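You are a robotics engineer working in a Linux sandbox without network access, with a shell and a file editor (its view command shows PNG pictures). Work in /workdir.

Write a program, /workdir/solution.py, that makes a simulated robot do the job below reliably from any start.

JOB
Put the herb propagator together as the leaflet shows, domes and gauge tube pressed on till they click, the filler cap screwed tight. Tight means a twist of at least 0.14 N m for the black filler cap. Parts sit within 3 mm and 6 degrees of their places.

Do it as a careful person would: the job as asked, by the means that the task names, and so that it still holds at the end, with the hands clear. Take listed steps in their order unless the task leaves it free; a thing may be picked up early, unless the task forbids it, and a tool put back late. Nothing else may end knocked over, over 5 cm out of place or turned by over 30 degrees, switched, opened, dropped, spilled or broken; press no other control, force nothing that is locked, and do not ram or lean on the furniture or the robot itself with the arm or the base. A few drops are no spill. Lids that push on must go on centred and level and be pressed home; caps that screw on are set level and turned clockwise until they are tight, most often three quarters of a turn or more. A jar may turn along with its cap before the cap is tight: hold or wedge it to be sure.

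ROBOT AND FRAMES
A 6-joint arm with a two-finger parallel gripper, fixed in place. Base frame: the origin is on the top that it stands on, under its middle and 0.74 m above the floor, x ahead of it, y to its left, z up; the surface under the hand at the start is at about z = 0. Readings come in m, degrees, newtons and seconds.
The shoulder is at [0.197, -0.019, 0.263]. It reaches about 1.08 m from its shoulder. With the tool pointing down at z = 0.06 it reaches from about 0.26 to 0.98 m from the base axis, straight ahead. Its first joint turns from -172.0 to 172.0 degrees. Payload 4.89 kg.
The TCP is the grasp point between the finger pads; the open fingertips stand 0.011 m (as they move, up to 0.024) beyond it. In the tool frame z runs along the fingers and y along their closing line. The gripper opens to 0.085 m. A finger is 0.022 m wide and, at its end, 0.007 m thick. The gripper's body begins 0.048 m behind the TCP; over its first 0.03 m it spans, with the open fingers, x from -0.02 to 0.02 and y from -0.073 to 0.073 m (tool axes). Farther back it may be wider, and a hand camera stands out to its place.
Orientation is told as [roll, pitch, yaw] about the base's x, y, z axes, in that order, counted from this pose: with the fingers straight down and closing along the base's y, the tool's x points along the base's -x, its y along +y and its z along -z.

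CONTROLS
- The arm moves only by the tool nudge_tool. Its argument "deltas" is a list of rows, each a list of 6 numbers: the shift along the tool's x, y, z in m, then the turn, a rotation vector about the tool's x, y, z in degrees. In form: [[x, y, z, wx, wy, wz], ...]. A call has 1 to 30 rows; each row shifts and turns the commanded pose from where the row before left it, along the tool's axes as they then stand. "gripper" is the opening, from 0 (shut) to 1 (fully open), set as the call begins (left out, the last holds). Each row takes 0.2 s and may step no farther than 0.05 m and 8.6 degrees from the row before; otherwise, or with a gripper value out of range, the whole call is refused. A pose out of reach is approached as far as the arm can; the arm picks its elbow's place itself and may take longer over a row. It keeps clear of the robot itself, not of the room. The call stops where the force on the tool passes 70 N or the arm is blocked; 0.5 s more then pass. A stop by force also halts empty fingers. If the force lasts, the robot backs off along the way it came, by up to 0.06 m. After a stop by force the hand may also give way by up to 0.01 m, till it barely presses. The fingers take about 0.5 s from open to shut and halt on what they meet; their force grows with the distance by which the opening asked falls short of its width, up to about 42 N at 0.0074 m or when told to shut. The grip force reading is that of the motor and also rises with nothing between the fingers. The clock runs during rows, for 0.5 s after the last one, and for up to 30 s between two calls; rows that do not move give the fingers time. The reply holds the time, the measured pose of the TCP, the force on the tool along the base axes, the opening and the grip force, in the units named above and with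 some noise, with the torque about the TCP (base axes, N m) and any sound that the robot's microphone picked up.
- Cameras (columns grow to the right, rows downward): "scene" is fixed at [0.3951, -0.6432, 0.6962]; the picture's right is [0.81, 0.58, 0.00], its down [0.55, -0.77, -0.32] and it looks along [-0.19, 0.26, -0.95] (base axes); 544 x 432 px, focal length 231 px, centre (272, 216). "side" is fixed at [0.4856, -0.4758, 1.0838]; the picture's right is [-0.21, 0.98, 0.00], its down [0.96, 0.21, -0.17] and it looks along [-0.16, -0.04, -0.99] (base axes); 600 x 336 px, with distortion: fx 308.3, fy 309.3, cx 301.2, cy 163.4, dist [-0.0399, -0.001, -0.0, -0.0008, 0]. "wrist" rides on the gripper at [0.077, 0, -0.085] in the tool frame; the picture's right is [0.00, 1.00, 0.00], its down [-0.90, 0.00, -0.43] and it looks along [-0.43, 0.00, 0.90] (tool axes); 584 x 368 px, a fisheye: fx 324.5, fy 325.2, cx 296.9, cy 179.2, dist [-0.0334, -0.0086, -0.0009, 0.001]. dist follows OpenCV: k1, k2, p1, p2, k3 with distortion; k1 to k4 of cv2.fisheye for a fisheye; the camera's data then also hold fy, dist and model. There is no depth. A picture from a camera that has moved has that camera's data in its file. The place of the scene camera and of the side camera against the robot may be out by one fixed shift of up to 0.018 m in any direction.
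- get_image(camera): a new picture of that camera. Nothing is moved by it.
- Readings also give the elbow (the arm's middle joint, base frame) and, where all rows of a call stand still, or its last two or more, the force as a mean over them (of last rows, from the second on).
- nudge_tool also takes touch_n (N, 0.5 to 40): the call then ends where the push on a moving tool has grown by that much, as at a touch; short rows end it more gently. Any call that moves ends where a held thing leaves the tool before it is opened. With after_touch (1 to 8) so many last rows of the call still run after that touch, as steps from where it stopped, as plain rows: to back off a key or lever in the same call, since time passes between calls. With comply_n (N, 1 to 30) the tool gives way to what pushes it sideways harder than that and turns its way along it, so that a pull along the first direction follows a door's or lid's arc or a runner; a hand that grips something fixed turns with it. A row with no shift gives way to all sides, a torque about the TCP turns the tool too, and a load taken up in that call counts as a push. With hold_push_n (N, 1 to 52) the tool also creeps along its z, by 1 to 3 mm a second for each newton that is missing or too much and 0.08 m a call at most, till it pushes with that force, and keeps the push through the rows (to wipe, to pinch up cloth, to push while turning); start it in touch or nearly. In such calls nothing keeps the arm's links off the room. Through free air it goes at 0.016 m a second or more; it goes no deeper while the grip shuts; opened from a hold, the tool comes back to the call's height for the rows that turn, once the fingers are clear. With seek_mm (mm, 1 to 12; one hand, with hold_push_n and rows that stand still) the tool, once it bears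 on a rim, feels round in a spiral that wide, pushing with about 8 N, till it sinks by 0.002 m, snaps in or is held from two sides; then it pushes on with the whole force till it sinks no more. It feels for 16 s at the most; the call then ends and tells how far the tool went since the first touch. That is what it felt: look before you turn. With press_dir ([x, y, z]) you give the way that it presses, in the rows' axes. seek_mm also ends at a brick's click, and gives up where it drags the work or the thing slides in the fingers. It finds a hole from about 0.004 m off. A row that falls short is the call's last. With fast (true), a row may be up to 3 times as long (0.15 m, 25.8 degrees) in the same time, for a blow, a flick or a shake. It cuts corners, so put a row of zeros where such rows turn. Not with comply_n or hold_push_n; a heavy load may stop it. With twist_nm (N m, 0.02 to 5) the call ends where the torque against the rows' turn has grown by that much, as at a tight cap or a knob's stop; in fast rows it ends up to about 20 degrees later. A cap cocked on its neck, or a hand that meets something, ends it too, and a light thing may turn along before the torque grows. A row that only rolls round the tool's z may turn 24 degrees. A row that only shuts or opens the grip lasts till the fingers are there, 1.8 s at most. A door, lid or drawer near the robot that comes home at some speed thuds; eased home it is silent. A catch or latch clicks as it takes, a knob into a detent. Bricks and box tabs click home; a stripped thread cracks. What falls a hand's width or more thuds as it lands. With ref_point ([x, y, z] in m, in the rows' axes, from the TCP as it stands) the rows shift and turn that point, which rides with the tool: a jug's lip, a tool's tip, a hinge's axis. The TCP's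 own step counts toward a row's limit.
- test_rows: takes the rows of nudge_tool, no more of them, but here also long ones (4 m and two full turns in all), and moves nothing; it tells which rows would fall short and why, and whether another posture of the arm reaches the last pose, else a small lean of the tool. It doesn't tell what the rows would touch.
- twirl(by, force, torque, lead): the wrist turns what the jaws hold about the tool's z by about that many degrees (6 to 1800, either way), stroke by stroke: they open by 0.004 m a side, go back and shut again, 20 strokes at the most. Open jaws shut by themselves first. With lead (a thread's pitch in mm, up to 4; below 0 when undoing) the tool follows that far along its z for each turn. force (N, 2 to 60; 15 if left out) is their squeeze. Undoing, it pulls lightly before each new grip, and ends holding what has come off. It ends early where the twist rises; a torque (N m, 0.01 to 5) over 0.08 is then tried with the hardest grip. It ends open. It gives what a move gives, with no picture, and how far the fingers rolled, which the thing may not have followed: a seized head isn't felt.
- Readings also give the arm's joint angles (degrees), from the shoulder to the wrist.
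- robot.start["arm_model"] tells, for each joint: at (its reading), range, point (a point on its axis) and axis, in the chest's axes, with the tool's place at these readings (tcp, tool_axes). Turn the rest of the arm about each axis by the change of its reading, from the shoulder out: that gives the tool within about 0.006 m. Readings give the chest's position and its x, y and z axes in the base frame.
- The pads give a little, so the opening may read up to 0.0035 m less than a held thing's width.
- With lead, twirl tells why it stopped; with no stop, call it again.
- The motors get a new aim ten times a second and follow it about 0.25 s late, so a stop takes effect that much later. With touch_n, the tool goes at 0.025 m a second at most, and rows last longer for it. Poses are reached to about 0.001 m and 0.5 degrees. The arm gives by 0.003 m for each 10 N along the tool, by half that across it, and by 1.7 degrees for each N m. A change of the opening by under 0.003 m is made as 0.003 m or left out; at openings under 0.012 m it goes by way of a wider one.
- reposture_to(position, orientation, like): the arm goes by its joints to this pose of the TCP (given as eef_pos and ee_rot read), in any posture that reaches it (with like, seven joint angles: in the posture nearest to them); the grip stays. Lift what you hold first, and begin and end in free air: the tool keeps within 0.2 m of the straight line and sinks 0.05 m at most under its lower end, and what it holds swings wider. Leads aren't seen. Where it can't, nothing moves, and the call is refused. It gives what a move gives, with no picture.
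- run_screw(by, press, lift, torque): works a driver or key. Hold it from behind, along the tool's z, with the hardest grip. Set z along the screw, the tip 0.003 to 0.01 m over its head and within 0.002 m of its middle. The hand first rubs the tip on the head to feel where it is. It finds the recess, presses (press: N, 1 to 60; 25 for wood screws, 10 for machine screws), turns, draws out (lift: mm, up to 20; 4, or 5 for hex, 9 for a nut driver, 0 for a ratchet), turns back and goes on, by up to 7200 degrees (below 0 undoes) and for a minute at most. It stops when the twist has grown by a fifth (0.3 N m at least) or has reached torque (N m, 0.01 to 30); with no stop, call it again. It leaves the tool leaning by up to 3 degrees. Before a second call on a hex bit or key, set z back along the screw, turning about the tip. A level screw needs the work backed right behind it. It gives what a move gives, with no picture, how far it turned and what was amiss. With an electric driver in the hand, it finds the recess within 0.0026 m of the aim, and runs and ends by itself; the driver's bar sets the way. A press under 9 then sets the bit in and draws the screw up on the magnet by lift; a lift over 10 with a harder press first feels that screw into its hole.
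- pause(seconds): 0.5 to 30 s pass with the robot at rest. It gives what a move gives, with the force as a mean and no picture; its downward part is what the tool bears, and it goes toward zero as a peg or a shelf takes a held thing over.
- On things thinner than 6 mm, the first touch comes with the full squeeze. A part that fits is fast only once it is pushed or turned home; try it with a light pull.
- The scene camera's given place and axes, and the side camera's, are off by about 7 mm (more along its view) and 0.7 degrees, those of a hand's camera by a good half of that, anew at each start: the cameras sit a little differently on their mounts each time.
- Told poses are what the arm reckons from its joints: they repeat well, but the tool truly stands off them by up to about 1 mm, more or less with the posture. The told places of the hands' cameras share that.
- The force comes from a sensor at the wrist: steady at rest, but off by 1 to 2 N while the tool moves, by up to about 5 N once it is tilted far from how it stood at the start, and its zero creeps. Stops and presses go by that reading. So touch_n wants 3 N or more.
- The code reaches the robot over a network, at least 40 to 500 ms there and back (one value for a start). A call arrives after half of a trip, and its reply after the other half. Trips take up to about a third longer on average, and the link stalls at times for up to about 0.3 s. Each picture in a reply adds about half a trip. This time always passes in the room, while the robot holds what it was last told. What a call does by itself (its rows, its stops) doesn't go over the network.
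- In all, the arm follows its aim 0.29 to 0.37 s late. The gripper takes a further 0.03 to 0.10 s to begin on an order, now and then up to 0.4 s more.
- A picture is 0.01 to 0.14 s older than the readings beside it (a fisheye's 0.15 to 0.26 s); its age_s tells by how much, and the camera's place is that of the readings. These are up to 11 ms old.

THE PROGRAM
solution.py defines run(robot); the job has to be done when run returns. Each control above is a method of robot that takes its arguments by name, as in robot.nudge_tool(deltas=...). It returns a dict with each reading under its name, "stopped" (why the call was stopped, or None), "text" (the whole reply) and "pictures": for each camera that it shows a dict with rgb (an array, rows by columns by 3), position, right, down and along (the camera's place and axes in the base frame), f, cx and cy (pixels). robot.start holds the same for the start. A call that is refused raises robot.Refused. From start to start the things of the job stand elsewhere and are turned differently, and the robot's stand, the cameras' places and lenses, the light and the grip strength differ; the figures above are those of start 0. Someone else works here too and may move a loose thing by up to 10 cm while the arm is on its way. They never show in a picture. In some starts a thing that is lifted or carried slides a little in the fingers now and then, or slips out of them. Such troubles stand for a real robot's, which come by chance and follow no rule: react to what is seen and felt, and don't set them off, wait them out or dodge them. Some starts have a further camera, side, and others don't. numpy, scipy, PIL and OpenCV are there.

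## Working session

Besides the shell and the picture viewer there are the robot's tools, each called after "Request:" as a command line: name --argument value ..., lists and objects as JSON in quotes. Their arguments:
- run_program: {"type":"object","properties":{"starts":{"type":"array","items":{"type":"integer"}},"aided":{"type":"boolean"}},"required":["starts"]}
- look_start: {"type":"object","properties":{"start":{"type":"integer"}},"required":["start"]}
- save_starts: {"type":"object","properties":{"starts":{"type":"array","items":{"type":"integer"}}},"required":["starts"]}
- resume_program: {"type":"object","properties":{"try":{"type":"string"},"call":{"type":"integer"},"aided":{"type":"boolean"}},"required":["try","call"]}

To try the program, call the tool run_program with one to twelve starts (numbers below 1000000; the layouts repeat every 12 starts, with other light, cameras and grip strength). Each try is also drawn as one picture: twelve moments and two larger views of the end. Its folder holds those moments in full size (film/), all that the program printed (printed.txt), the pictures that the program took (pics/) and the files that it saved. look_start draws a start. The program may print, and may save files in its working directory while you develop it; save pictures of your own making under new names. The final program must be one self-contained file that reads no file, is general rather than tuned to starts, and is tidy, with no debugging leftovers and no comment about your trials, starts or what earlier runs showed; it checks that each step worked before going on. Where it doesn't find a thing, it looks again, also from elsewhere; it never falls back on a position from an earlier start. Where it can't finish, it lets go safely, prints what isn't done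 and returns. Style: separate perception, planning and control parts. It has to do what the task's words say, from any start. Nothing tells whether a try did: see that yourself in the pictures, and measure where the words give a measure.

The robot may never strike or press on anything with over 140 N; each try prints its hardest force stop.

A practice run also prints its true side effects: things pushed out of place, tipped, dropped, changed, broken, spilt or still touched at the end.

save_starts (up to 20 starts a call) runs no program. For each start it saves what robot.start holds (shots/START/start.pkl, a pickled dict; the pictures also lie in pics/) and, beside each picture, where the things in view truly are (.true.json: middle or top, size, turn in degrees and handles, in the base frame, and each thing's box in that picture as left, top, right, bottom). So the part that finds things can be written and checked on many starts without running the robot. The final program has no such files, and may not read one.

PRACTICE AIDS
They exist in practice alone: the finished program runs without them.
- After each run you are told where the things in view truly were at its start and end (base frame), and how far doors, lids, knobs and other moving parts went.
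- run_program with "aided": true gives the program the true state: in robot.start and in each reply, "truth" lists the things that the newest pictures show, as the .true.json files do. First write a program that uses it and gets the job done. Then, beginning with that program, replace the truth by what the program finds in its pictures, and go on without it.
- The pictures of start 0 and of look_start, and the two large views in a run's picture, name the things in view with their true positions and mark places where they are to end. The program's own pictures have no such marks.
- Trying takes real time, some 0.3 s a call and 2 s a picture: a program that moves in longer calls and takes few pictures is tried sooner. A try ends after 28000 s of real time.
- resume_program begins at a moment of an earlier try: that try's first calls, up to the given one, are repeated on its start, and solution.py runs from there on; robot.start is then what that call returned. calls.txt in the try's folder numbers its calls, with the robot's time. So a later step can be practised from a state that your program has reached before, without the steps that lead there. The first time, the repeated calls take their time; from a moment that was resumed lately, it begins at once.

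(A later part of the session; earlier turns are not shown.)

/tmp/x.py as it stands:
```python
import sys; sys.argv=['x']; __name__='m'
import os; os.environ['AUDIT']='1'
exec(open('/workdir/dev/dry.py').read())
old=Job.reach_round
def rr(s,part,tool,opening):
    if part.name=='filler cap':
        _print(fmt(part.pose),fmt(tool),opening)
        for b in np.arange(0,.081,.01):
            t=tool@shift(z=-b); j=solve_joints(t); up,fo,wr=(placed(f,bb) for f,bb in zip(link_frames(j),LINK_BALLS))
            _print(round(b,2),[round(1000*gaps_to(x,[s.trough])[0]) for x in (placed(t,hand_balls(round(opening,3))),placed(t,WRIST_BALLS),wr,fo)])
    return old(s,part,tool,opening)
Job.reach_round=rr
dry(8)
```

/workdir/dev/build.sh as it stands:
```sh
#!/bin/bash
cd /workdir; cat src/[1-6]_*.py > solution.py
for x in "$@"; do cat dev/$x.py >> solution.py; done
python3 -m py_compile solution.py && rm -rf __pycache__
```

```bash
cd /workdir; cp -r src dev/src_062; dev/build.sh; awk 'length>120{print FILENAME": "FNR": "length}' solution.py; sed -n 1,380p solution.py
```

```text
"""Assembles the herb propagator in the order of its leaflet.

The wick bar and the float go into the trough, the deck goes over them, then follow the gauge tube, the
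filler cap, the three pots and their domes. Every part is found with the hand camera, measured again in
the fingers, set in by touch and checked in a picture before the next one is fetched.

Lengths are in metres and angles in degrees; a pose is a 4 x 4 matrix in the base frame.
"""
from contextlib import suppress
from dataclasses import dataclass, field, replace
from functools import cached_property, lru_cache
from itertools import chain, cycle, islice, product

import cv2
import numpy as np
from scipy.spatial.transform import Rotation

MM = 0.001


class Trouble(Exception):
    """A step did not go as planned."""


# ======================================================================================================
# Geometry
# ======================================================================================================

def shift(x=0.0, y=0.0, z=0.0):
    pose = np.eye(4)
    pose[:3, 3] = x, y, z
    return pose


def turn(x=0.0, y=0.0, z=0.0):
    """The pose that turns by this rotation vector."""
    pose = np.eye(4)
    pose[:3, :3] = cv2.Rodrigues(np.radians([x, y, z]))[0]
    return pose


def inverse(pose):
    return np.linalg.inv(pose)


def carry(pose, points):
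    return np.asarray(points) @ pose[:3, :3].T + pose[:3, 3]


def difference(start, end):
    """The shift and the rotation vector from one pose to another, in the axes of the first."""
    step = inverse(start) @ end
    return np.r_[step[:3, 3], Rotation.from_matrix(step[:3, :3]).as_rotvec(degrees=True)]


def displacement(step):
    return shift(*step[:3]) @ turn(*step[3:])


def separation(start, end):
    """The distance and the angle between two poses."""
    step = difference(start, end)
    return np.linalg.norm(step[:3]), np.linalg.norm(step[3:])


def heading(vector):
    return np.degrees(np.arctan2(vector[1], vector[0]))


def lean(pose):
    """The angle between a pose's z axis and the vertical."""
    return np.degrees(np.arccos(np.clip(pose[2, 2], -1, 1)))


def unit(vectors):
    return vectors / np.maximum(np.linalg.norm(vectors, axis=-1, keepdims=True), 1e-12)


def segment(start, end, spacing):
    """Evenly spread points along a line, and its direction at each."""
    start, end = np.asarray(start, float), np.asarray(end, float)
    count = max(1, int(np.linalg.norm(end - start) / spacing))
    share = (np.arange(count)[:, None] + 0.5) / count
    return start + share * (end - start), np.tile(unit(end - start), (count, 1))


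class Block:
    """A box between two corners, given in millimetres."""

    def __init__(self, low, high, frame=np.eye(4)):
        self.half = (np.array(high) - low) * MM / 2
        self.frame = frame @ shift(*(np.array(high) + low) * MM / 2)
        self.corners = carry(self.frame, np.array(list(product((-1, 1), repeat=3))) * self.half)
        ticks = [np.linspace(-h, h, 2 + int(h / 0.012)) for h in self.half]
        self.surface = carry(self.frame, np.array(list(product(*ticks))))

    def distance(self, points):
        excess = np.abs((points - self.frame[:3, 3]) @ self.frame[:3, :3]) - self.half
        return np.linalg.norm(np.maximum(excess, 0), axis=-1) + np.minimum(excess.max(-1), 0)

    def outline(self, eye):
        """The edges of the top face, and those against the background unless the top faces the eye."""
        widest = np.clip(self.distance(eye) / 30, 0.0035, 0.007)
        eye = carry(inverse(self.frame), eye)
        for along, first, second in ((0, 1, 2), (1, 0, 2), (2, 0, 1)):
            for one, two in product((-1, 1), repeat=2):
                seen = one * eye[first] > self.half[first], two * eye[second] > self.half[second]
                if eye[2] > self.half[2]:
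                    wanted = second == 2 and two == 1
                else:
                    wanted = seen[0] != seen[1]
                if wanted:
                    middle, reach = np.zeros(3), np.zeros(3)
                    middle[[first, second]] = one * self.half[first], two * self.half[second]
                    reach[along] = 0.85 * self.half[along]
                    spacing = min(widest, reach[along] / 5)
                    yield segment(*carry(self.frame, [middle - reach, middle + reach]), spacing)


class Lathe:
    """A solid turned about a vertical axis at x, from a counter-clockwise section (r, z) in millimetres."""

    def __init__(self, section, x=0.0, creased=False):
        self.section, self.creased = np.array(section) * MM, creased
        self.centre = np.array([x * MM, 0, 0])
        self.sides = np.roll(self.section, -1, 0) - self.section
        self.normals = unit(self.sides[:, ::-1] * (1, -1))
        self.corners = np.concatenate([self.circle(r, z, 16)[0] for r, z in self.section if r])
        self.surface = np.concatenate([self.circle(r, z, 8)[0] for r, z in self.section if r])

    def circle(self, radius, height, count):
        angles = np.arange(count) * 2 * np.pi / count
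        outward = np.stack([np.cos(angles), np.sin(angles), np.zeros(count)], 1)
        return self.centre + outward * radius + (0, 0, height), outward

    def distance(self, points):
        flat = np.stack([np.hypot(points[..., 0] - self.centre[0], points[..., 1]), points[..., 2]], -1)
        offset = flat[..., None, :] - self.section
        share = np.clip((offset * self.sides).sum(-1) / (self.sides ** 2).sum(-1), 0, 1)
        gaps = np.linalg.norm(offset - share[..., None] * self.sides, axis=-1)
        on_axis = (self.section[:, 0] == 0) & (self.sides[:, 0] == 0)
        spans = (offset[..., 1] >= 0) != (offset[..., 1] >= self.sides[:, 1])
        crossed = spans & ((offset * self.normals).sum(-1) * self.normals[:, 0] < 0)
        return gaps[..., ~on_axis].min(-1) * np.where(crossed.sum(-1) % 2, -1, 1)

    def outline(self, eye):
        """The arcs and lines along which the surface turns away from the eye, and its creases if they show."""
        spacing = np.clip(np.linalg.norm(eye - self.centre) / 60, 0.0018, 0.0036)
        for index, (radius, height) in enumerate(self.section):
            if radius:
                points, outward = self.circle(radius, height, int(np.clip(2 * np.pi * radius / spacing, 16, 60)))
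                sight = unit(eye - points)
                flat = np.stack([(sight * outward).sum(1), sight[:, 2]], 1)
                before, after = flat @ self.normals[index - 1], flat @ self.normals[index]
                wanted = (before * after < 0) & (np.minimum(abs(before), abs(after)) > 0.03)
                wanted |= self.creased & (np.minimum(before, after) > 0.1)
                yield points[wanted], np.cross((0, 0, 1), outward[wanted])
            (across, up), (out, rise) = self.normals[index], self.sides[index]
            sight = eye - self.centre
            if radius and across > 0.1 and abs(rise) > 4 * MM:
                cosine = (radius - up / across * (sight[2] - height)) / np.hypot(*sight[:2])
                for sign in (-1, 1) if abs(cosine) < 0.92 else ():
                    angle = np.arctan2(sight[1], sight[0]) + sign * np.arccos(cosine)
                    way = np.array([np.cos(angle), np.sin(angle), 0])
                    foot = self.centre + radius * way + (0, 0, height)
                    yield segment(foot, foot + out * way + (0, 0, rise), spacing)


def disc(radius, low, high, x=0.0):
    return Lathe([(0, low), (radius, low), (radius, high), (0, high)], x)


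def ring(inner, outer, low, high, x=0.0, creased=False):
    return Lathe([(inner, low), (outer, low), (outer, high), (inner, high)], x, creased)


# ======================================================================================================
# Models of the kit and of the robot
# ======================================================================================================

WOOD, PALE, DARK, GREEN, BLUE, YELLOW, ORANGE, RED, HIDDEN = range(9)
TOOL_DOWN = turn(y=180)


@dataclass(eq=False)
class Shape:
    """What is known of one kind of thing, in its own frame: z up, the origin under its middle."""
    solids: list                                    # what the hand can meet and the eye cannot see through
    paint: list = ()                                # (convex solid, its colours), the key colour first
    edges: list = ()                                # solids whose outline shows sharply
    bands: list = ()                                # (radius, height) of dark lines round the axis
    spin: int = 1                                   # in how many ways it looks alike about z; 0 if round
    rests: list = field(default_factory=list)       # other turns in which it can lie still
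    fallen: object = None                           # a shape with its paint and edges then, if others show

    @cached_property
    def corners(self):
        return np.concatenate([solid.corners for solid in self.solids])

    @cached_property
    def middle(self):
        return (self.corners.min(0) + self.corners.max(0)) / 2

    @cached_property
    def radius(self):
        return np.linalg.norm(self.corners - self.middle, axis=1).max()

    @cached_property
    def surface(self):
        return np.concatenate([solid.surface for solid in self.solids])

    @cached_property
    def likenesses(self):
        """The turns about z that leave it unchanged."""
        count = self.spin or 24
        return [turn(z=360 * index / count) for index in range(count)]

    def seen_at(self, pose):
        return self.fallen if self.fallen and lean(pose) > 45 else self

    def resting(self, attitude, x, y, floor=0.0):
        """Its pose when it lies in this attitude with its middle over (x, y)."""
        middle = carry(attitude, self.middle)
        return shift(x - middle[0], y - middle[1], floor - carry(attitude, self.corners)[:, 2].min()) @ attitude


@dataclass(eq=False)
class Thing:
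    name: str
    shape: Shape
    pose: np.ndarray = None

    @property
    def middle(self):
        return carry(self.pose, self.shape.middle)

    def distance(self, points, within=0.06):
        """The signed distance of points from it; only a lower bound where they are further than within."""
        gaps = np.linalg.norm(points - self.middle, axis=-1) - self.shape.radius
        near = gaps < within
        if near.any():
            local = carry(inverse(self.pose), points[near])
            gaps[near] = np.min([solid.distance(local) for solid in self.shape.solids], 0)
        return gaps


def least_distance(points, things):
    return min(thing.distance(points).min() for thing in things)


RING_PLACES = {ORANGE: -100.5, YELLOW: -28.5, BLUE: 43.5}
COLLAR_PLACE, NECK_PLACE = 106.5, -140.0


def trough_shape():
    body, neck = Block((-175, -52.5, 0), (175, 52.5, 56.6)), ring(10.8, 14, 56.6, 70.2, NECK_PLACE)
    walls = [Block((-175, -52.5, 0), (175, 52.5, 5)), Block((-175, -52.5, 0), (-110, 52.5, 56.6)),
             Block((166, -52.5, 0), (175, 52.5, 56.6)), Block((159, -52.5, 0), (175, 52.5, 46)),
             Block((-175, 44.5, 0), (175, 52.5, 56.6)), Block((-175, 36.5, 0), (175, 52.5, 46)),
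             Block((-175, -52.5, 0), (175, -44.5, 56.6)), Block((-175, -52.5, 0), (175, -36.5, 46))]
    return Shape(walls + [neck], [(body, (GREEN,)), (neck, ())], [body, neck])


def deck_shape():
    plate, collar = Block((-137, -42.5, 0), (137, 42.5, 5.6)), ring(6, 8.8, 5.6, 16, COLLAR_PLACE)
    rings = {colour: ring(24.1, 27.6, 5.6, 19, x) for colour, x in RING_PLACES.items()}
    paint = [(plate, (PALE,))] + [(solid, (colour,)) for colour, solid in rings.items()]
    paint += [(disc(23, 19, 19.1, x), ()) for x in RING_PLACES.values()]
    return Shape([plate, collar, *rings.values()], paint, [plate, *rings.values()])


def wick_shape():
    bar, felt = Block((-95, -17, 0), (95, 17, 12)), Block((-94, -16.1, 12), (94, 16.1, 18.4))
    top, underside = Block((-94, -16.1, 18), (94, 16.1, 18.4)), Block((-95, -17, -0.4), (95, 17, 0), turn(x=180))
    paint = [(top, (PALE,)), (felt, (PALE, DARK)), (bar, (DARK,))]
    return Shape([bar, felt], paint, [felt], spin=2, rests=[turn(x=90), turn(x=180)],
                 fallen=Shape([bar, felt], paint[::-1], [felt, underside]))


def float_shape():
    body, stem = disc(14.8, 0, 14.8), disc(2.9, 14.8, 66)
    return Shape([body, stem], [(body, (RED,)), (stem, (RED, ORANGE))], [body, stem], spin=0,
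                 rests=[turn(y=90), turn(y=103)])


def tube_shape():
    body = Lathe([(0, 0), (12.3, 0), (12.3, 46), (9.2, 50), (0, 50)])
    return Shape([body], [(body, (PALE, DARK))], [body], [(12.4, 22.5), (12.4, 42.5)], spin=0, rests=[turn(y=90)])


def cap_shape():
    body = disc(17.8, 0, 16)
    return Shape([body], [(body, (DARK,))], [body], spin=0, rests=[turn(y=90)])


def pot_shape(colour):
    cone = Lathe([(0, 0), (17.7, 0), (24.3, 40.4), (0, 40.4)])
    band, soil = ring(25.4, 28, 40.4, 52.4, creased=True), disc(25.4, 40.4, 45)
    paint = [(cone, (colour,)), (band, (colour,)), (disc(23, 52.4, 52.5), (DARK, PALE, GREEN))]
    herbs = Lathe([(0, 45), (13, 45), (13, 62), (7, 66), (0, 66)])
    return Shape([cone, band, soil, herbs], paint, [cone, band], spin=0, rests=[turn(y=75.4), turn(y=146)])


def dome_shape():
    body = Lathe([(0, 0), (23, 0), (27.8, 5.7), (26.3, 37), (6, 51), (0, 51)])
    knob = Lathe([(0, 51), (6.8, 51), (6.8, 60.3), (6.2, 62), (0, 62)])
    return Shape([body, knob], [(body, (PALE,)), (knob, (GREEN,))], [body, knob], spin=0,
                 rests=[turn(y=92), turn(y=113)])


def leaflet_shape():
    """The easel, with its origin under the middle of the sheet's foot and x toward the reader."""
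    sheet = Block((-305, -210, -3), (0, 210, 0), turn(y=60))
    back = [Block((-195, -210, 0), (-75, 210, 130)), Block((-195, -210, 0), (-130, 210, 230))]
    return Shape([sheet] + back, [(sheet, ())], [sheet])


def leaflet_marks():
    """Points on and round the sheet's lower end, with the materials that show there."""
    def on_sheet(places):
        return carry(turn(y=60), [(-up * MM, along * MM, 0) for up, along in places])

    width = range(-200, 201, 20)
    return [(on_sheet(product((10,), width)), (PALE,)),
            (on_sheet(product((30, 60, 90, 120), width)), (PALE, GREEN, DARK)),
            (on_sheet([(65, -160), (55, -130), (35, -75), (25, -45), *product((30, 47, 64), (14, 36))]), (GREEN,)),
            (np.array([(0.01, along * MM, 0) for along in width]), (WOOD,)),
            (on_sheet(product((5, 15, 25, 35), (-222, 222))), (WOOD,))]


def stand_shape():
    plate, pedestal = Block((-128, -218, 68), (153, 133, 102)), disc(115, 0, 70)
    column = Lathe([(0, 100), (80, 100), (65, 160), (65, 340), (0, 340)], 60)
    return Shape([plate, pedestal, column])


TROUGH, DECK, WICK, FLOAT = trough_shape(), deck_shape(), wick_shape(), float_shape()
TUBE, CAP, DOME, LEAFLET = tube_shape(), cap_shape(), dome_shape(), leaflet_shape()
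CAP_OVER = shift(z=0.016) @ turn(y=180)                             # turns the cap over in its place
POTS = {colour: pot_shape(colour) for colour in RING_PLACES}
PARTS = (WICK, FLOAT, DECK, TUBE, CAP, DOME, *POTS.values())
WALL = Shape([Block((-260, -1000, 0), (-210, 1000, 1000))])         # in the easel's frame, which backs onto it
STAND = [Thing("stand", stand_shape(), np.eye(4)), Thing("pole", Shape([disc(26, 100, 1000)]), shift(-0.08, -0.167))]

FULL_OPENING = 0.085
CAMERA_IN_TOOL = shift(0.077, 0, -0.085) @ turn(y=-25.5) @ turn(z=90)


def camera_place(tool):
    return carry(tool, CAMERA_IN_TOOL[:3, 3])


def fingertip(opening):
    """How far the fingertips stand beyond the TCP."""
    return np.sqrt(0.0575 ** 2 - (opening / 2 - 0.0057) ** 2) - 0.033


@lru_cache(maxsize=None)
def hand_balls(opening):
    """Balls (x, y, z, radius) that fill the gripper, in the tool frame."""
    half, tip = opening / 2, fingertip(opening)
    swing = np.arcsin(0.037 / 0.0575) - np.arcsin((half - 0.0057) / 0.0575) - np.radians(11)
    knuckle, heel = (half + 0.0075, tip - 0.0445), (half + 0.0255, tip - 0.051)
    driver = (0.0306 + 0.032 * np.cos(swing), -0.0835 + 0.032 * np.sin(swing))
    links = [((half + 0.004, tip - 0.004), (half + 0.004, tip - 0.034), 0.007, 0.004),
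             ((half + 0.001, tip - 0.001), (half + 0.007, tip - 0.001), 0.010, 0.001),
             ((half + 0.008, tip - 0.014), (half + 0.010, tip - 0.036), 0.006, 0.005),
             (knuckle, heel, 0.007, 0.007), (heel, driver, 0.007, 0.008), (knuckle, (0.0132, -0.0775), 0.013, 0.007)]
    balls = []
    for start, end, breadth, radius in links:
        for y, z in np.linspace(start, end, 2 + int(np.hypot(*np.subtract(end, start)) / 0.009)):
            balls += [(x, side * y, z, radius) for x in (-breadth, 0, breadth) for side in (-1, 1)]
    return np.array(balls)


WRIST_BALLS = np.array([(0, 0, -0.103, 0.042), (0, 0, -0.14, 0.045), (0, 0, -0.185, 0.048),
                        (0.085, 0, -0.092, 0.024), (0.055, 0, -0.105, 0.015)]
                       + [(-0.04, y, z, 0.02) for y in (-0.01, 0.01) for z in (-0.072, -0.105)])
```

```bash
cd /workdir; sed -n 380,740p solution.py
```

```text
# ======================================================================================================
# Perception
# ======================================================================================================

# Each material spans a line, from pale to deep, in the plane of log(R / G) and log(G / B).
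HUES = {WOOD: ((0.135, 0.18), (0.27, 0.48)), PALE: ((-0.07, -0.08), (0.05, 0.07)),
        GREEN: ((-0.12, 0.09), (-0.65, 0.4)), BLUE: ((-0.22, -0.17), (-0.6, -0.35)),
        YELLOW: ((0.1, 0.31), (0.3, 1.6)), ORANGE: ((0.36, 0.28), (0.7, 1.3)), RED: ((0.5, 0.12), (1.4, 0.7))}
COMMON_HUES = {WOOD: ((0.13, 0.165), (0.195, 0.315)), PALE: ((-0.005, -0.015),) * 2,
               GREEN: ((-0.125, 0.065), (-0.335, 0.175))}
WOOD_HUE = np.float32([0.18, 0.25])
PLAN_PIXEL, PLAN_REACH = 0.002, 0.8
MOUNT_SPREAD = (0.004, 0.004, 0.005, 0.4, 0.4, 0.3)
LEAST_SUPPORT = 0.37                # the share of its outline that must meet an edge for a thing to count as seen
SURE_SUPPORT = 0.65                 # and the share that leaves no doubt about its place


def hue_and_light(rgb):
    log = np.log(cv2.GaussianBlur(rgb.astype(np.float32), (0, 0), 0.7) + 8)
    return log[..., :2] - log[..., 1:], log.mean(2)


def find_tint(views, step=0.005):
    """A camera's colour cast: the shift of hue that lays the commonest materials onto what its views show."""
    bins, tints = np.arange(-0.7, 0.7, step), np.array(list(product(np.arange(-0.22, 0.22, step), repeat=2)))
    pictures = [hue_and_light(view.picture["rgb"]) for view in views]
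    hues = np.concatenate([hue[light > np.median(light) - 0.3] for hue, light in pictures])
    density = cv2.GaussianBlur(np.histogram2d(*hues.T, [bins, bins])[0] / len(hues), (0, 0), 0.012 / step)
    likelihood = -0.5 * (tints ** 2).sum(1) / 0.1 ** 2
    for line in COMMON_HUES.values():
        cells = ((tints[:, None] + np.linspace(*line, 8) - bins[0]) / step).astype(int)
        likelihood += np.log(density[cells[..., 0], cells[..., 1]].mean(1) + 1e-5)
    return tints[likelihood.argmax()]


def classify_colours(rgb, tint):
    """Names the material at each pixel, with the wooden top as the reference for saturation and brightness."""
    hue, light = hue_and_light(rgb)
    hue, wood, level = hue - tint, WOOD_HUE, np.percentile(light, 90) - 0.15
    woody = (hue[..., 0] > 0.07) & (hue[..., 0] < 0.3) & (hue[..., 1] > np.maximum(0.1, 0.85 * hue[..., 0]))
    woody &= light > level - 0.45
    if woody.mean() > 0.02:
        wood, level = np.median(hue[woody], 0), np.median(light[woody])
    hue = np.float32(hue * np.clip(np.linalg.norm(WOOD_HUE) / np.linalg.norm(wood), 0.85, 1.2))
    gaps = []
    for pale, deep in np.float32(list(HUES.values())):
        share = np.clip((hue - pale) @ (deep - pale) / ((deep - pale) ** 2).sum(), 0, 1)
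        gaps.append(((hue - pale - share[..., None] * (deep - pale)) ** 2).sum(2))
    labels = np.uint8(list(HUES))[np.argmin(gaps, 0)]
    # Sheen bleaches the wood, so grey is told from it by the warmth of the wood nearby.
    warmth = hue @ unit(WOOD_HUE)
    plain = (labels == WOOD) | (labels == PALE)
    bare = np.float32(plain & (warmth > 0.1))
    nearby = (cv2.blur(warmth * bare, (61, 61)) + 0.003) / (cv2.blur(bare, (61, 61)) + 0.01)
    labels[plain] = np.where(warmth > np.minimum(0.55 * nearby, 0.155), WOOD, PALE)[plain]
    labels[(labels == PALE) & (light < level - 0.3)] = DARK
    labels[plain & (light < level - 0.9)] = DARK
    return labels


class View:
    """A picture and the camera that took it. The camera's axes are right, down and along."""

    def __init__(self, picture, mount=np.eye(4), opening=None, tint=None):
        self.picture, self.mount, self.opening = picture, mount, opening
        self.tint = find_tint([self]) if tint is None else tint
        self.height, self.width = picture["rgb"].shape[:2]
        self.told = shift(*picture["position"])
        axes = np.array([picture[name] for name in ("right", "down", "along")]).T
        self.told[:3, :3] = Rotation.from_matrix(axes).as_matrix()

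    def remount(self, mount):
        self.mount = mount
        for derived in ("plan", "blind"):
            self.__dict__.pop(derived, None)

    @property
    def camera(self):
        return self.told @ self.mount

    @property
    def eye(self):
        return self.camera[:3, 3]

    def project(self, points):
        """The pixels of points; those behind the camera land far outside the picture."""
        x, y, z = np.moveaxis(carry(inverse(self.camera), points), -1, 0)
        lens, off_axis = self.picture.get("dist"), np.maximum(np.hypot(x, y), 1e-9)
        if self.picture.get("model") == "fisheye":
            angle = np.arctan2(off_axis, z)
            radius = angle * np.polyval([*lens[3::-1], 1], angle ** 2)
        else:
            radius = off_axis / np.maximum(z, 1e-6)
            if lens is not None:
                radius = radius * np.polyval([lens[4], lens[1], lens[0], 1], np.minimum(radius, 2) ** 2)
        scale = np.where(z > 0.1 * off_axis, radius, 10) / off_axis
        focal = self.picture["f"], self.picture.get("fy", self.picture["f"])
        return np.stack([x * scale, y * scale], -1) * focal + (self.picture["cx"], self.picture["cy"])

    @cached_property
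    def blind(self):
        """The pixels that show the fingers or the picture's border."""
        mask = np.ones((self.height, self.width), np.uint8)
        mask[3:-3, 3:-3] = 0
        if self.opening is not None:
            balls = hand_balls(round(self.opening, 3))
            centres = carry(self.told @ inverse(CAMERA_IN_TOOL), balls[:, :3])
            sizes = 1.3 * balls[:, 3] * self.picture["f"] / np.linalg.norm(centres - self.eye, axis=1) + 3
            for (column, row), size in zip(self.project(centres), sizes):
                cv2.circle(mask, (int(column), int(row)), int(size), 1, -1)
        return mask

    def cover(self, thing):
        """Leaves out what a thing hides in this picture, so that it does not matter where it goes later."""
        outline = self.project(carry(thing.pose, thing.shape.surface)).clip(-2000, 2000)
        cv2.fillConvexPoly(self.blind, cv2.convexHull(outline.round().astype(np.int32)), 1)

    def shows(self, points):
        column, row = np.moveaxis(self.project(points).round().astype(int), -1, 0)
        return self.blind[row.clip(0, self.height - 1), column.clip(0, self.width - 1)] == 0

    @cached_property
    def tones(self):
        lab = cv2.cvtColor(self.picture["rgb"].astype(np.float32) / 255, cv2.COLOR_RGB2Lab)
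        return cv2.GaussianBlur(lab, (0, 0), 0.7) * np.float32([1, 2, 2])

    @cached_property
    def plan(self):
        return Plan(self)


class Plan:
    """A picture's materials, cast onto the table top as seen from the camera."""

    def __init__(self, view):
        self.eye = view.eye.copy()
        reach = min(PLAN_REACH, 2.6 * self.eye[2])
        self.origin = self.eye[:2] - reach
        ticks = np.arange(0, 2 * reach, PLAN_PIXEL)
        x, y = np.meshgrid(self.origin[0] + ticks, self.origin[1] + ticks)
        pixels = view.project(np.stack([x, y, 0 * x], -1)).astype(np.float32)
        labels = np.where(view.blind, HIDDEN, classify_colours(view.picture["rgb"], view.tint)).astype(np.uint8)
        self.labels = cv2.remap(labels, pixels, None, cv2.INTER_NEAREST, borderValue=HIDDEN)

    def cast(self, points):
        """The plan's pixels behind points."""
        drop = self.eye[2] / np.maximum(self.eye[2] - points[..., 2:], 0.12 * self.eye[2])
        return (self.eye[:2] + (points[..., :2] - self.eye[:2]) * drop - self.origin) / PLAN_PIXEL

    def at(self, labels, points):
        """The materials that are seen at a table of points."""
        return cv2.remap(labels, np.float32(self.cast(points)), None, cv2.INTER_NEAREST, borderValue=HIDDEN)

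    def place(self, pixel, height):
        """The point at this height that is seen against a pixel of the plan."""
        ground = self.origin + np.asarray(pixel) * PLAN_PIXEL
        return ground + (self.eye[:2] - ground) * height / self.eye[2]

    def patches(self, things):
        """The outline and the colours of each piece of these things."""
        for thing in things:
            for solid, colours in thing.shape.paint or [(solid, ()) for solid in thing.shape.solids]:
                yield cv2.convexHull(self.cast(carry(thing.pose, solid.corners)).round().astype(np.int32)), colours

    def without(self, known, beneath):
        """The materials, hidden where known things cover them and where those beneath show their own colours."""
        labels, own = self.labels.copy(), np.zeros_like(self.labels)
        for hull, colours in self.patches(beneath):
            cv2.fillConvexPoly(own, hull, sum(1 << colour for colour in colours))
        labels[(own >> labels) & 1 > 0] = HIDDEN
        for hull, _ in self.patches(known):
            cv2.fillConvexPoly(labels, hull, HIDDEN)
            cv2.polylines(labels, [hull], True, HIDDEN, 3)
        return labels


def sights_of(views, known, beneath=()):
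    """Each view's plan, and those of its materials that nothing else accounts for."""
    return [(view.plan, view.plan.without(known, beneath)) for view in views]


def window(labels, low, size):
    """A part of a plan, hidden where it runs over the border."""
    move = np.float32([[1, 0, -low[0]], [0, 1, -low[1]]])
    return cv2.warpAffine(labels, move, tuple(map(int, size)), flags=cv2.INTER_NEAREST, borderValue=HIDDEN)


def match_colours(plan, labels, shape, pose, reach):
    """Slides the shape's coloured silhouette over the plan. Returns the best agreement (0 to 1) and pose."""
    stride = 1 + int(shape.radius / 0.07)
    pieces = [(carry(pose, solid.corners), colours) for solid, colours in shape.seen_at(pose).paint]
    height, key_colours = pieces[0][0][:, 2].mean(), pieces[0][1]
    pieces.sort(key=lambda piece: piece[0][:, 2].mean() - 0.01 * np.linalg.norm(piece[0].mean(0) - plan.eye))
    hulls = [plan.cast(corners) / stride for corners, _ in pieces]
    low = np.floor(np.min([hull.min(0) for hull in hulls], 0)) - 5
    size = (np.max([hull.max(0) for hull in hulls], 0) - low + 6).astype(int)
    groups = list({colours for _, colours in pieces})
    drawing = np.zeros(size[::-1], np.uint8)
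    for hull, (_, colours) in zip(hulls, pieces):
        points = cv2.convexHull(((hull - low) * 8).round().astype(np.int32))
        cv2.fillConvexPoly(drawing, points, 1 + groups.index(colours), shift=3)
    body = np.uint8(drawing > 0)
    surround = cv2.dilate(body, np.ones((9, 9))) - cv2.dilate(body, np.ones((3, 3)))
    slack = int(reach / PLAN_PIXEL / stride) + 1
    seen = window(labels, (low - slack) * stride, (size + 2 * slack) * stride)[::stride, ::stride]
    visible = np.float32(seen != HIDDEN)

    def share(values, mask, doubt):
        """The mean of the values under the mask; hidden pixels count a little, at the doubtful value."""
        mask = np.float32(mask)
        known = cv2.matchTemplate(visible, mask, cv2.TM_CCORR)
        unknown = 0.35 * (mask.sum() - known)
        return (cv2.matchTemplate(np.float32(values), mask, cv2.TM_CCORR) + doubt * unknown) / (known + unknown)

    masks = [(colours, drawing == 1 + index) for index, colours in enumerate(groups) if colours]
    masks = [(colours, mask) for colours, mask in masks if mask.sum() > 3]
    inside = np.average([share(np.isin(seen, colours), mask, 0.0) for colours, mask in masks], 0,
                        [mask.sum() ** 0.25 for _, mask in masks])
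    apart = np.where(seen == WOOD, 1.0, 0.5) * ~np.isin(seen, (*key_colours, HIDDEN))
    scores = inside * share(apart, surround, 0.6)
    row, column = np.unravel_index(scores.argmax(), scores.shape)
    offset = (np.array([column, row]) - slack) * stride * PLAN_PIXEL * (1 - height / plan.eye[2])
    return float(scores[row, column]), shift(*offset) @ pose


def best_of(matches):
    """Of pairs (score, pose), the one with the highest score."""
    return max(matches, key=lambda match: match[0], default=(0.0, None))


def match_turned(plan, labels, shape, attitude, place, reach, floor=0.0):
    """The best match of a shape that lies near a place, over all its headings."""
    if shape.spin == 0 and lean(attitude) < 1:
        _, pose = match_colours(plan, labels, shape, shape.resting(attitude, *place, floor), reach)
        return match_colours(plan, labels, shape, pose, 0.3 * shape.radius)
    step = 10 if shape.radius > 0.07 else 15
    best = best_of(match_colours(plan, labels, shape, shape.resting(turn(z=angle) @ attitude, *place, floor), reach)
                   for angle in range(0, 360 // max(shape.spin, 1), step))
    for angle in (step / 2, step / 4, step / 8):
        centre = shift(*carry(best[1], shape.middle))
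        turned = [centre @ turn(z=sign * angle) @ inverse(centre) @ best[1] for sign in (-1, 0, 1)]
        best = best_of(match_colours(plan, labels, shape, pose, 0.15 * shape.radius) for pose in turned)
    return best


def colour_spots(plan, labels, shape, pose, count):
    """Places where the key colour of a shape that lies like this stands out in a patch of about its size."""
    solid, colours = shape.seen_at(pose).paint[0]
    spread = np.sqrt(np.prod(np.ptp(solid.corners, axis=0)[:2])) / PLAN_PIXEL / 2 / 2.5
    mask = cv2.resize(np.float32(labels == colours[0]), None, fx=0.5, fy=0.5, interpolation=cv2.INTER_AREA)
    strength = cv2.GaussianBlur(mask, (0, 0), spread) - cv2.GaussianBlur(mask, (0, 0), 2.2 * spread)
    peaks = np.argwhere((strength == cv2.dilate(strength, np.ones((int(3 * spread) | 1,) * 2))) & (strength > 0.05))
    peaks = peaks[np.argsort(-strength[tuple(peaks.T)])]
    height = carry(pose, solid.corners)[:, 2].mean()
    return [plan.place(2 * peak[::-1] + 0.5, height) for peak in peaks[:count]]


def colour_agreement(sights, shape, pose):
    """How well the plans bear out a shape at a pose (0 to 1), the near and clear ones counting most."""
    points, scores, weights = carry(pose, shape.surface), [0.0], [1e-3]
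    for plan, labels in sights:
        shown = np.mean(plan.at(labels, points[None]) != HIDDEN)
        if shown > 0.2:
            scores.append(match_colours(plan, labels, shape, pose, 0.006 + 0.03 * shape.radius)[0])
            weights.append(shown ** 2 / np.sum((plan.eye - points.mean(0)) ** 2))
    return np.average(scores, weights=weights)


def one_for_each_place(shape, matches):
    """The best of the matches (agreement, pose) at each place, the best first."""
    found = []
    for agreement, pose in sorted(matches, key=lambda match: -match[0]):
        middle = carry(pose, shape.middle)
        if all(np.linalg.norm(middle - carry(other, shape.middle)) > shape.radius for _, other in found):
            found.append((agreement, pose))
    return found


def detect(sights, shape, attitude, near=None, reach=np.inf, floor=0.0):
    """Matches (agreement, pose) of a shape that lies in an attitude, the best first and one for each place."""
    matches = []
    for plan, labels in sights:
        spots = colour_spots(plan, labels, shape, shape.resting(attitude, 0, 0, floor), 20)
        spots = [spot for spot in spots if near is None or np.linalg.norm(spot - near[:2]) < reach + shape.radius]
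        for spot in spots[:3 if shape.radius > 0.12 else 8]:
            score, pose = match_turned(plan, labels, shape, attitude, spot, 0.75 * shape.radius, floor)
            if score > 0.15:
                matches.append((colour_agreement(sights, shape, pose), pose))
    return one_for_each_place(shape, matches)


def triangulate(sights, shape, pose, reach):
    """Shifts a pose to where the lines of sight onto its best matches meet; returns (agreement, pose)."""
    middle, normal, pull = carry(pose, shape.middle), 0.002 * np.eye(3), np.zeros(3)
    for plan, labels in sights:
        score, matched = match_colours(plan, labels, shape, pose, reach)
        sight = unit(carry(matched, shape.middle) - plan.eye)
        across = score ** 2 * (np.eye(3) - np.outer(sight, sight))
        normal, pull = normal + across, pull + across @ (plan.eye - middle)
    pose = shift(*np.linalg.solve(normal, pull)) @ pose
    pose = shift(z=max(0.0, -carry(pose, shape.corners)[:, 2].min())) @ pose
    return colour_agreement(sights, shape, pose), pose


def match_askew(sights, shape, pose):
    """The best match (agreement, pose) that is reached from a pose by turning and shifting it every way."""
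    best, middle = triangulate(sights, shape, pose, 0.04), shift(*shape.middle)
    for angle in (30, 15, 15, 7, 4):
        for axis, sign in product(np.eye(3)[:3 if shape.spin else 2], (1, -1)):
            turned = best[1] @ middle @ turn(*sign * angle * axis) @ inverse(middle)
            best = best_of([best, triangulate(sights, shape, turned, 0.015)])
    return best


def detect_askew(sights, shape, near, reach):
    """Matches (agreement, pose) of a shape that may lie at any height and slant, the best first."""
    starts = []
    for attitude, floor in product([turn(y=slant) for slant in (0, 25, 50)] + shape.rests, (0.01, 0.05)):
        starts += detect(sights, shape, attitude, near, reach, floor)[:2]
    starts.sort(key=lambda match: -match[0])
    return sorted((match_askew(sights, shape, pose) for _, pose in starts[:6]), key=lambda match: -match[0])


def lying_round(sights, shape, pose):
    """Poses near one that fit the colours, one for each way in which the shape can lie and point."""
    middle = shift(*carry(pose, shape.middle))
    return [triangulate(sights, shape, middle @ turn(z=angle) @ rest @ shift(*-shape.middle), 0.03)[1]
            for rest, angle in product(shape.rests, range(0, 360, 30))]


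def tipped(shape, pose):
    """A pose, and others that are tipped a little from it round the shape's last painted piece."""
    pivot = shift(*shape.paint[-1][0].corners.mean(0))
    tips = [(angle, 0) for angle in (0, 15, -15, 30, -30)] if shape.spin else product((0, 25, -25), repeat=2)
    return [pose @ pivot @ turn(*tip) @ inverse(pivot) for tip in tips]


def detect_leaflet(sights):
    """The best match (agreement, pose) of the easel, whose foot is a straight pale edge on the wood."""
    poses = [np.eye(4)]
    for plan, labels in sights:
        border = np.uint8(labels == PALE) & cv2.dilate(np.uint8(labels == WOOD), np.ones((5, 5)))
        lines = cv2.HoughLinesP(border, 1, np.radians(0.5), 50, minLineLength=50, maxLineGap=10)
        lines = () if lines is None else plan.origin + PLAN_PIXEL * lines.reshape(-1, 2, 2)
        for ends in sorted(lines, key=lambda line: -np.linalg.norm(line[1] - line[0]))[:60]:
            for side in (90, -90):
                foot = shift(*ends.mean(0)) @ turn(z=heading(ends[1] - ends[0]) + side)
                poses += [foot @ shift(y=along) for along in np.arange(-0.17, 0.17, 0.008)]
    poses, scores = np.array(poses), 1.0
    for marks, colours in leaflet_marks():
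        points = np.einsum("pij,mj->pmi", poses[:, :3, :3], marks) + poses[:, None, :3, 3]
        seen = np.hstack([plan.at(labels, points) for plan, labels in sights])
        right, shown = np.isin(seen, colours).sum(1), (seen != HIDDEN).sum(1)
        scores = scores * (right + 0.1 * len(marks)) / (shown + 0.4 * len(marks))
    return scores.max() ** 0.5, poses[scores.argmax()]


class Top:
    """What is known of the table top. A wall can look like its wood, so it is only trusted where things stood."""
```

```bash
cd /workdir; sed -n 740,1080p solution.py
```

```text
    def __init__(self, views=()):
        self.plans, self.extent = {view.plan for view in views}, np.zeros((1, 1, 2), np.float32)

    def note(self, views):
        self.plans.update(view.plan for view in views)

    def extend(self, thing):
        """Takes in the ground on which a thing stands."""
        corners = carry(thing.pose, thing.shape.solids[0].corners)
        feet = corners[corners[:, 2] < corners[:, 2].min() + 0.005, :2]
        self.extent = cv2.convexHull(np.float32(np.vstack([self.extent[:, 0], feet])))

    def depth(self, spot):
        """How far a spot lies within the trusted ground; below 0 outside it."""
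        return cv2.pointPolygonTest(self.extent, (float(spot[0]), float(spot[1])), True)

    def bareness_under(self, points):
        """Under what share of the points bare wood has been seen."""
        seen = np.array([plan.at(plan.labels, points[None] * (1, 1, 0))[0] for plan in self.plans])
        return (seen == WOOD).any(0).mean()

    def bareness(self, spot, radius):
        """How much of the square round a spot is bare."""
        ticks = np.linspace(-0.8, 0.8, 7) * radius
        return self.bareness_under(np.array(list(product(spot[0] + ticks, spot[1] + ticks, [0]))))


def cap_pose_by_mouth(view, pose):
    """The cap's pose, turned over if need be: its open face is dark within the rim. None if no face shows."""
    facing = unit(carry(inverse(pose), view.eye) - CAP.middle)[2]
    if abs(facing) < 0.3:
        return None
    circles = [carry(pose, CAP.solids[0].circle(radius * MM, 0.016 * (facing > 0), 24)[0]) for radius in (12.5, 16)]
    tones = cv2.remap(view.tones, np.float32(view.project(circles)), None, cv2.INTER_LINEAR)
    within, rim = np.median(tones[..., 0], 1)
    return pose @ CAP_OVER if (within < 0.55 * rim) == (facing > 0) else pose


def in_sight(points, eye, things):
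    """Which points no thing hides from the eye."""
    steps = np.r_[np.arange(1.5, 20, 1.5), np.arange(20, 100, 4), np.arange(100, 400, 12)] * MM
    lengths = np.linalg.norm(eye - points, axis=1)
    rays = points[:, None] + np.minimum(steps, lengths[:, None])[..., None] * unit(eye - points)[:, None]
    free = np.ones(len(points), bool)
    for thing in things:
        free[free] = thing.distance(rays[free], 0.0).min(1, initial=1.0) > -0.4 * MM
    return free


class Trace:
    """How strongly a picture shows an edge at each offset across points of a thing's predicted outline."""
    STEP = 0.5

    def __init__(self, view, thing, others, reach):
        eye = carry(inverse(thing.pose), view.eye)
        lines = [line for solid in thing.shape.seen_at(thing.pose).edges for line in solid.outline(eye)]
        edge_count = sum(len(points) for points, _ in lines)
        for radius, height in thing.shape.bands:
            points, outward = thing.shape.solids[0].circle(radius * MM, height * MM, 40)
            facing = (unit(eye - points) * outward).sum(1) > 0.25
            lines.append((points[facing], np.cross((0, 0, 1), outward[facing])))
        points = carry(thing.pose, np.concatenate([points for points, _ in lines]))
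        ways = np.concatenate([ways for _, ways in lines]) @ thing.pose[:3, :3].T
        wanted = view.shows(points) & (abs((unit(view.eye - points) * ways).sum(1)) < 0.94)
        wanted[wanted] = in_sight(points[wanted], view.eye, [thing] + [other for other in others if other is not thing])
        self.points, self.is_band = points[wanted], (np.arange(len(points)) >= edge_count)[wanted]
        pixels = view.project(self.points)
        along = unit(view.project(self.points + 1e-4 * ways[wanted]) - pixels)
        across = along[:, ::-1] * (-1, 1)
        self.gradient = np.stack([((view.project(self.points + step) - pixels) * across).sum(1) / 1e-5
                                  for step in 1e-5 * np.eye(3)], 1)
        self.offsets = np.arange(-reach, reach + self.STEP, self.STEP)
        self.strength = np.zeros((len(pixels), len(self.offsets)))
        if len(pixels):
            self.measure(view, pixels, along, across)

    def measure(self, view, pixels, along, across):
        offsets = np.r_[self.offsets[0] - self.STEP * np.arange(4, 0, -1), self.offsets,
                        self.offsets[-1] + self.STEP * np.arange(1, 5)]
        grid = pixels[:, None] + offsets[:, None] * across[:, None]
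        tones = np.mean([cv2.remap(view.tones, np.float32(grid + step * along[:, None]), None, cv2.INTER_CUBIC,
                                   borderMode=cv2.BORDER_REPLICATE) for step in (-2, -1, 0, 1, 2)], 0)
        steps = np.linalg.norm(tones[:, 6:-2] - tones[:, 2:-6], axis=2)
        dips = np.maximum(np.minimum(tones[:, 8:, 0], tones[:, :-8, 0]) - tones[:, 4:-4, 0], 0)
        self.strength = np.where(self.is_band[:, None], 2 * dips, steps)

    def jacobian(self, frame):
        """How many pixels each point moves across its edge as the thing shifts and turns in this frame."""
        torque = np.cross(self.points - frame[:3, 3], self.gradient) * np.radians(1)
        return np.hstack([self.gradient @ frame[:3, :3], torque @ frame[:3, :3]])


def solve_edges(traces, jacobian, spread, used):
    """The step that lays the outlines onto the pictures' edges, and which of their points then meet one.

    spread is how far each unknown may be off, and used how far it has been moved already.
    """
    offsets, strength = traces[0].offsets, np.concatenate([trace.strength for trace in traces])
    votes = strength ** 2 / (strength ** 2 + 8.0 ** 2)
    rows, random = np.arange(len(strength)), np.random.default_rng(0)
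    scaled, step = jacobian * spread, np.zeros(len(spread))
    used = used / np.maximum(spread, 1e-12)
    width = min(1.0, 0.6 * offsets[-1] / max(np.sqrt((scaled ** 2).sum(1).mean()), 1e-9))
    for narrowing in (1.0, 0.5, 0.25):
        trials = step + width * narrowing * np.vstack([0 * step, random.normal(size=(600, len(step)))])
        columns = ((trials @ scaled.T - offsets[0]) / Trace.STEP).round().astype(int)
        gains = votes[rows, columns.clip(0, len(offsets) - 1)] * ((columns >= 0) & (columns < len(offsets)))
        step = trials[(gains.sum(1) - 0.004 * len(rows) * ((trials + used) ** 2).sum(1)).argmax()]
    before, peak, after = strength[:, :-2], strength[:, 1:-1], strength[:, 2:]
    is_peak = (peak >= before) & (peak > after) & (peak > 3.0)
    places = offsets[1:-1] + Trace.STEP * 0.5 * (before - after) / np.minimum(before - 2 * peak + after, -1e-6)
    for scale in (1.5, 1.0, 0.7, 0.5, 0.5):
        misses = places - (scaled @ step)[:, None]
        trust = is_peak * votes[:, 1:-1] / (1 + (misses / scale) ** 2) ** 2
        chosen = trust.argmax(1)
        miss, weight = misses[rows, chosen] * is_peak[rows, chosen], trust[rows, chosen]
        normal = scaled.T @ (scaled * weight[:, None]) + np.eye(len(step))
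        step = step + np.linalg.solve(normal, scaled.T @ (weight * miss) - step - used)
    gradient = np.concatenate([trace.gradient for trace in traces])
    tolerance = np.maximum(1.1, 0.35 * MM * np.linalg.norm(gradient, axis=1))
    return step * spread, is_peak[rows, chosen] & (abs(miss) < tolerance)


def support_of(thing, traces, agrees):
    """The share of the outlines in sight that met an edge; less for a long thing whose ends are not there."""
    support = agrees.sum() / (len(agrees) + 4)
    lengthwise = (unit(np.concatenate([trace.gradient for trace in traces])) @ thing.pose[:3, 0]) ** 2
    ends = (lengthwise @ agrees + support) / (lengthwise.sum() + 1)
    return min(support, 1.5 * ends) if thing.shape.spin else support


@dataclass
class Group:
    """Things that move as one, and how far they may be off along and about the axes of a frame."""
    things: list
    frame: np.ndarray
    spread: tuple


def fit_edges(views, groups, others, reaches, mount_spread=(0,) * 6):
    """Moves the groups, and if asked the camera on its mount, onto the edges that the views show.

    Each round searches a reach in pixels. Returns how well the edges support the outcome.
    """
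    spread = np.concatenate([group.spread for group in groups] + [mount_spread]).astype(float)
    used = np.zeros(len(spread))
    for reach in reaches:
        traces, blocks = [], []
        for view, (index, group) in product(views, enumerate(groups)):
            for thing in group.things:
                trace = Trace(view, thing, others, reach)
                block = np.zeros((len(trace.points), len(spread)))
                block[:, 6 * index:6 * index + 6] = trace.jacobian(group.frame)
                block[:, -6:] = -trace.jacobian(view.camera)
                traces.append(trace)
                blocks.append(block)
        if sum(map(len, blocks)) < 8:
            return 0.0
        step, agrees = solve_edges(traces, np.vstack(blocks), spread, used)
        used += step
        for index, group in enumerate(groups):
            move = group.frame @ displacement(step[6 * index:6 * index + 6]) @ inverse(group.frame)
            group.frame = move @ group.frame
            for thing in group.things:
                thing.pose = move @ thing.pose
        for view in views:
            if any(mount_spread):
                view.remount(view.mount @ displacement(step[-6:]))
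    return support_of(groups[0].things[0], traces, agrees)


def on_level(shifted, turned):
    """The spread of a thing that can only slide and turn on what it stands on."""
    return shifted, shifted, 0, 0, 0, turned


def any_way(shape):
    """The spread of a thing that may be off a little in every way."""
    return (0.004,) * 3 + (min(8, 0.4 / shape.radius),) * 3


@dataclass
class Guess:
    """How things may have moved since they were last seen."""
    spread: tuple                   # along and about level axes
    reaches: tuple                  # in pixels, round by round
    handicap: float = 0.0           # by how much it must fit better than a smaller move


STANDING = [Guess(on_level(0.0006, 0.3), (4, 3)), Guess(on_level(0.0025, 1.5), (16, 6, 3), 0.15)]
IN_PLAY = [Guess(on_level(0.0006, 0.15), (4, 3)), Guess(on_level(0.0018, 0.5), (14, 6, 3), 0.08)]
SNUG = [Guess(on_level(0.0004, 0.1), (3, 3))]
ASKEW = STANDING + [Guess((0.003, 0.003, 0.003, 4, 4, 2), (20, 8, 3), 0.2)]
HELD = [Guess((0.0001, 0.0004, 0.0006, 0.25, 0.1, 0.3), (6, 3)),
        Guess((0.0001, 0.0004, 0.004, 0.25, 0.1, 0.3), (24, 6, 3), 0.08),
        Guess((0.002, 0.0005, 0.003, 0.5, 3, 0.7), (14, 6, 3), 0.24),
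        Guess((0.009, 0.001, 0.009, 1.5, 9, 2), (40, 14, 6, 3), 0.33)]


class Scene:
    """Where everything stands, as far as the pictures have shown."""

    def __init__(self):
        self.mount = np.eye(4)                      # how the hand camera sits off its told place
        self.tint = None                            # and how its colours are off
        self.things = list(STAND)
        self.assembly = {}                          # the trough and all in it, each with what it sits on
        self.top = Top()

    def view(self, picture, opening):
        return View(picture, self.mount, opening, self.tint)

    def balance(self, views):
        """Finds the hand camera's colour cast from views round the trough; returns them corrected for it."""
        self.tint = find_tint(views)
        return [self.view(view.picture, view.opening) for view in views]

    def others(self, *things):
        return [other for other in self.things if other.pose is not None and other not in things]

    def neighbours(self, part, within):
        """The loose parts that come within a distance of a part, the nearest first."""
        points = carry(part.pose, part.shape.surface)
        gaps = {other: other.distance(points, within).min() for other in self.others(part, *self.assembly)}
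        return [other for other in sorted(gaps, key=gaps.get) if gaps[other] < within and other.shape in PARTS]

    def with_riders(self, thing):
        """A thing and all that sits on it."""
        return [thing, *chain(*(self.with_riders(part) for part, base in self.assembly.items() if base is thing))]

    def fit(self, views, things, spread, frame, reaches):
        """Lays things that move as one onto their edges; returns the share of the outline that met one."""
        return fit_edges(views, [Group(things, frame, spread)], self.others(), reaches)

    def settle(self, views, things, guesses, frame=None):
        """Follows things that move as one by the guess that best explains the views; returns its rating."""
        before, best, poses = [thing.pose for thing in things], -1.0, None
        frame = shift(*things[0].middle) if frame is None else frame
        for guess in guesses:
            if best < 0.95 - guess.handicap:
                rating = self.fit(views, things, guess.spread, frame, guess.reaches) - guess.handicap
                if rating > best:
                    best, poses = rating, [thing.pose for thing in things]
                set_poses(things, before)
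        set_poses(things, poses if best > LEAST_SUPPORT else before)
        return best

    def follow_assembly(self, views, base):
        """Follows the assembly as a whole, then the deck within its play, and last the base of the next part."""
        whole = list(self.assembly)
        support = self.settle(views, whole, STANDING)
        decked = [part for deck in whole if deck.shape is DECK for part in self.with_riders(deck)]
        if decked and support > LEAST_SUPPORT:
            self.settle(views, [thing for thing in whole if thing not in decked], IN_PLAY)
            self.settle(views, decked, IN_PLAY)
            if base in decked[1:]:
                self.settle(views, self.with_riders(base), SNUG)
        return support

    def calibrate(self, far, near, trough):
        """Finds how the camera sits on the hand, and which way the trough points, from views all round it."""
        results = []
        for pose in (trough.pose, trough.pose @ turn(z=180)):
            trough.pose = pose
            far[0].remount(np.eye(4))
            for views in (far, far + near, far + near):
                for view in views:
                    view.remount(far[0].mount)
                support = fit_edges(views, [Group([trough], trough.pose, on_level(0.006, 1))], self.others(),
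                                    (16, 8, 3), MOUNT_SPREAD)
            results.append((support, trough.pose, far[0].mount))
        support, trough.pose, self.mount = max(results, key=lambda result: result[0])
        for view in far + near:
            view.remount(self.mount)
        return support

    def search(self, views, part, attitudes, reach=np.inf):
        """The best match (score, pose) of a part on the top, by its colours and then by its edges."""
        others, floor = self.others(part), 0.0
        if part in self.assembly:
            others, floor = self.others(*self.assembly), part.pose[2, 3]
        sights = sights_of(views, others)
        self.top.note(views)
        near, poses = (part.middle, [part.pose]) if reach < np.inf else (None, [])
        for attitude in attitudes:
            matches = detect(sights, part.shape, attitude, near, reach, floor)
            poses += [pose for agreement, pose in matches[:3] if agreement > max(0.2, 0.6 * matches[0][0])]
        spread = on_level(0.005, min(8, 0.3 / part.shape.radius))
        return best_of(matches_by_edges(views, sights, part.shape, poses, spread, others))

    def search_assembly(self, views):
        """Finds the trough anew, with all that is in it: by the deck if that is on, and then by every edge."""
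        things, before = list(self.assembly), [thing.pose for thing in self.assembly]
        key = next((thing for thing in things if thing.shape is DECK), things[0])
        move = self.search(views, key, [np.eye(4)], 0.15)[1] @ inverse(key.pose)
        set_poses(things, [move @ pose for pose in before])
        if self.settle(views, things, STANDING) < LEAST_SUPPORT:
            set_poses(things, before)

    def search_askew(self, views, part, reach):
        """The best match (score, pose) of a part that may lean on other things or lie on them."""
        def fits(poses):
            matches = matches_by_edges(views, sights, shape, poses, any_way(shape), others)
            return [(score, pose) for score, pose in matches
                    if least_distance(carry(pose, shape.surface), others) > -0.005]

        def best_from(poses):
            best = best_of(fits(poses))
            return best_of([best] + fits(tipped(shape, best[1]))) if best[0] else best

        shape, others = part.shape, self.others(part)
        beneath = [other for other in others if other.shape is TROUGH or other.shape in PARTS]
        sights = sights_of(views, [other for other in others if other not in beneath], beneath)
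        matches = detect_askew(sights, shape, part.middle, reach)
        best = best_from(pose for _, pose in matches[:4])
        for _, pose in one_for_each_place(shape, matches)[:3]:
            if best[0] < 0.65:
                best = best_of([best, best_from(lying_round(sights, shape, pose))])
        return best


def matches_by_edges(views, sights, shape, poses, spread, others):
    """Lays a shape onto its edges from each of these poses, also end for end; yields (score, pose)."""
    for pose in poses:
        centre = shift(*carry(pose, shape.middle))
        for end_for_end in (0, 180) if shape.spin == 1 or lean(pose) > 45 else (0,):
            trial = Thing("", shape, centre @ turn(z=end_for_end) @ inverse(centre) @ pose)
            support = fit_edges(views, [Group([trial], centre, spread)], others, (14, 6, 3))
            yield np.sqrt(support * colour_agreement(sights, shape, trial.pose)), trial.pose


def set_poses(things, poses):
    for thing, pose in zip(things, poses):
        thing.pose = pose


# ======================================================================================================
# Planning
# ======================================================================================================
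```

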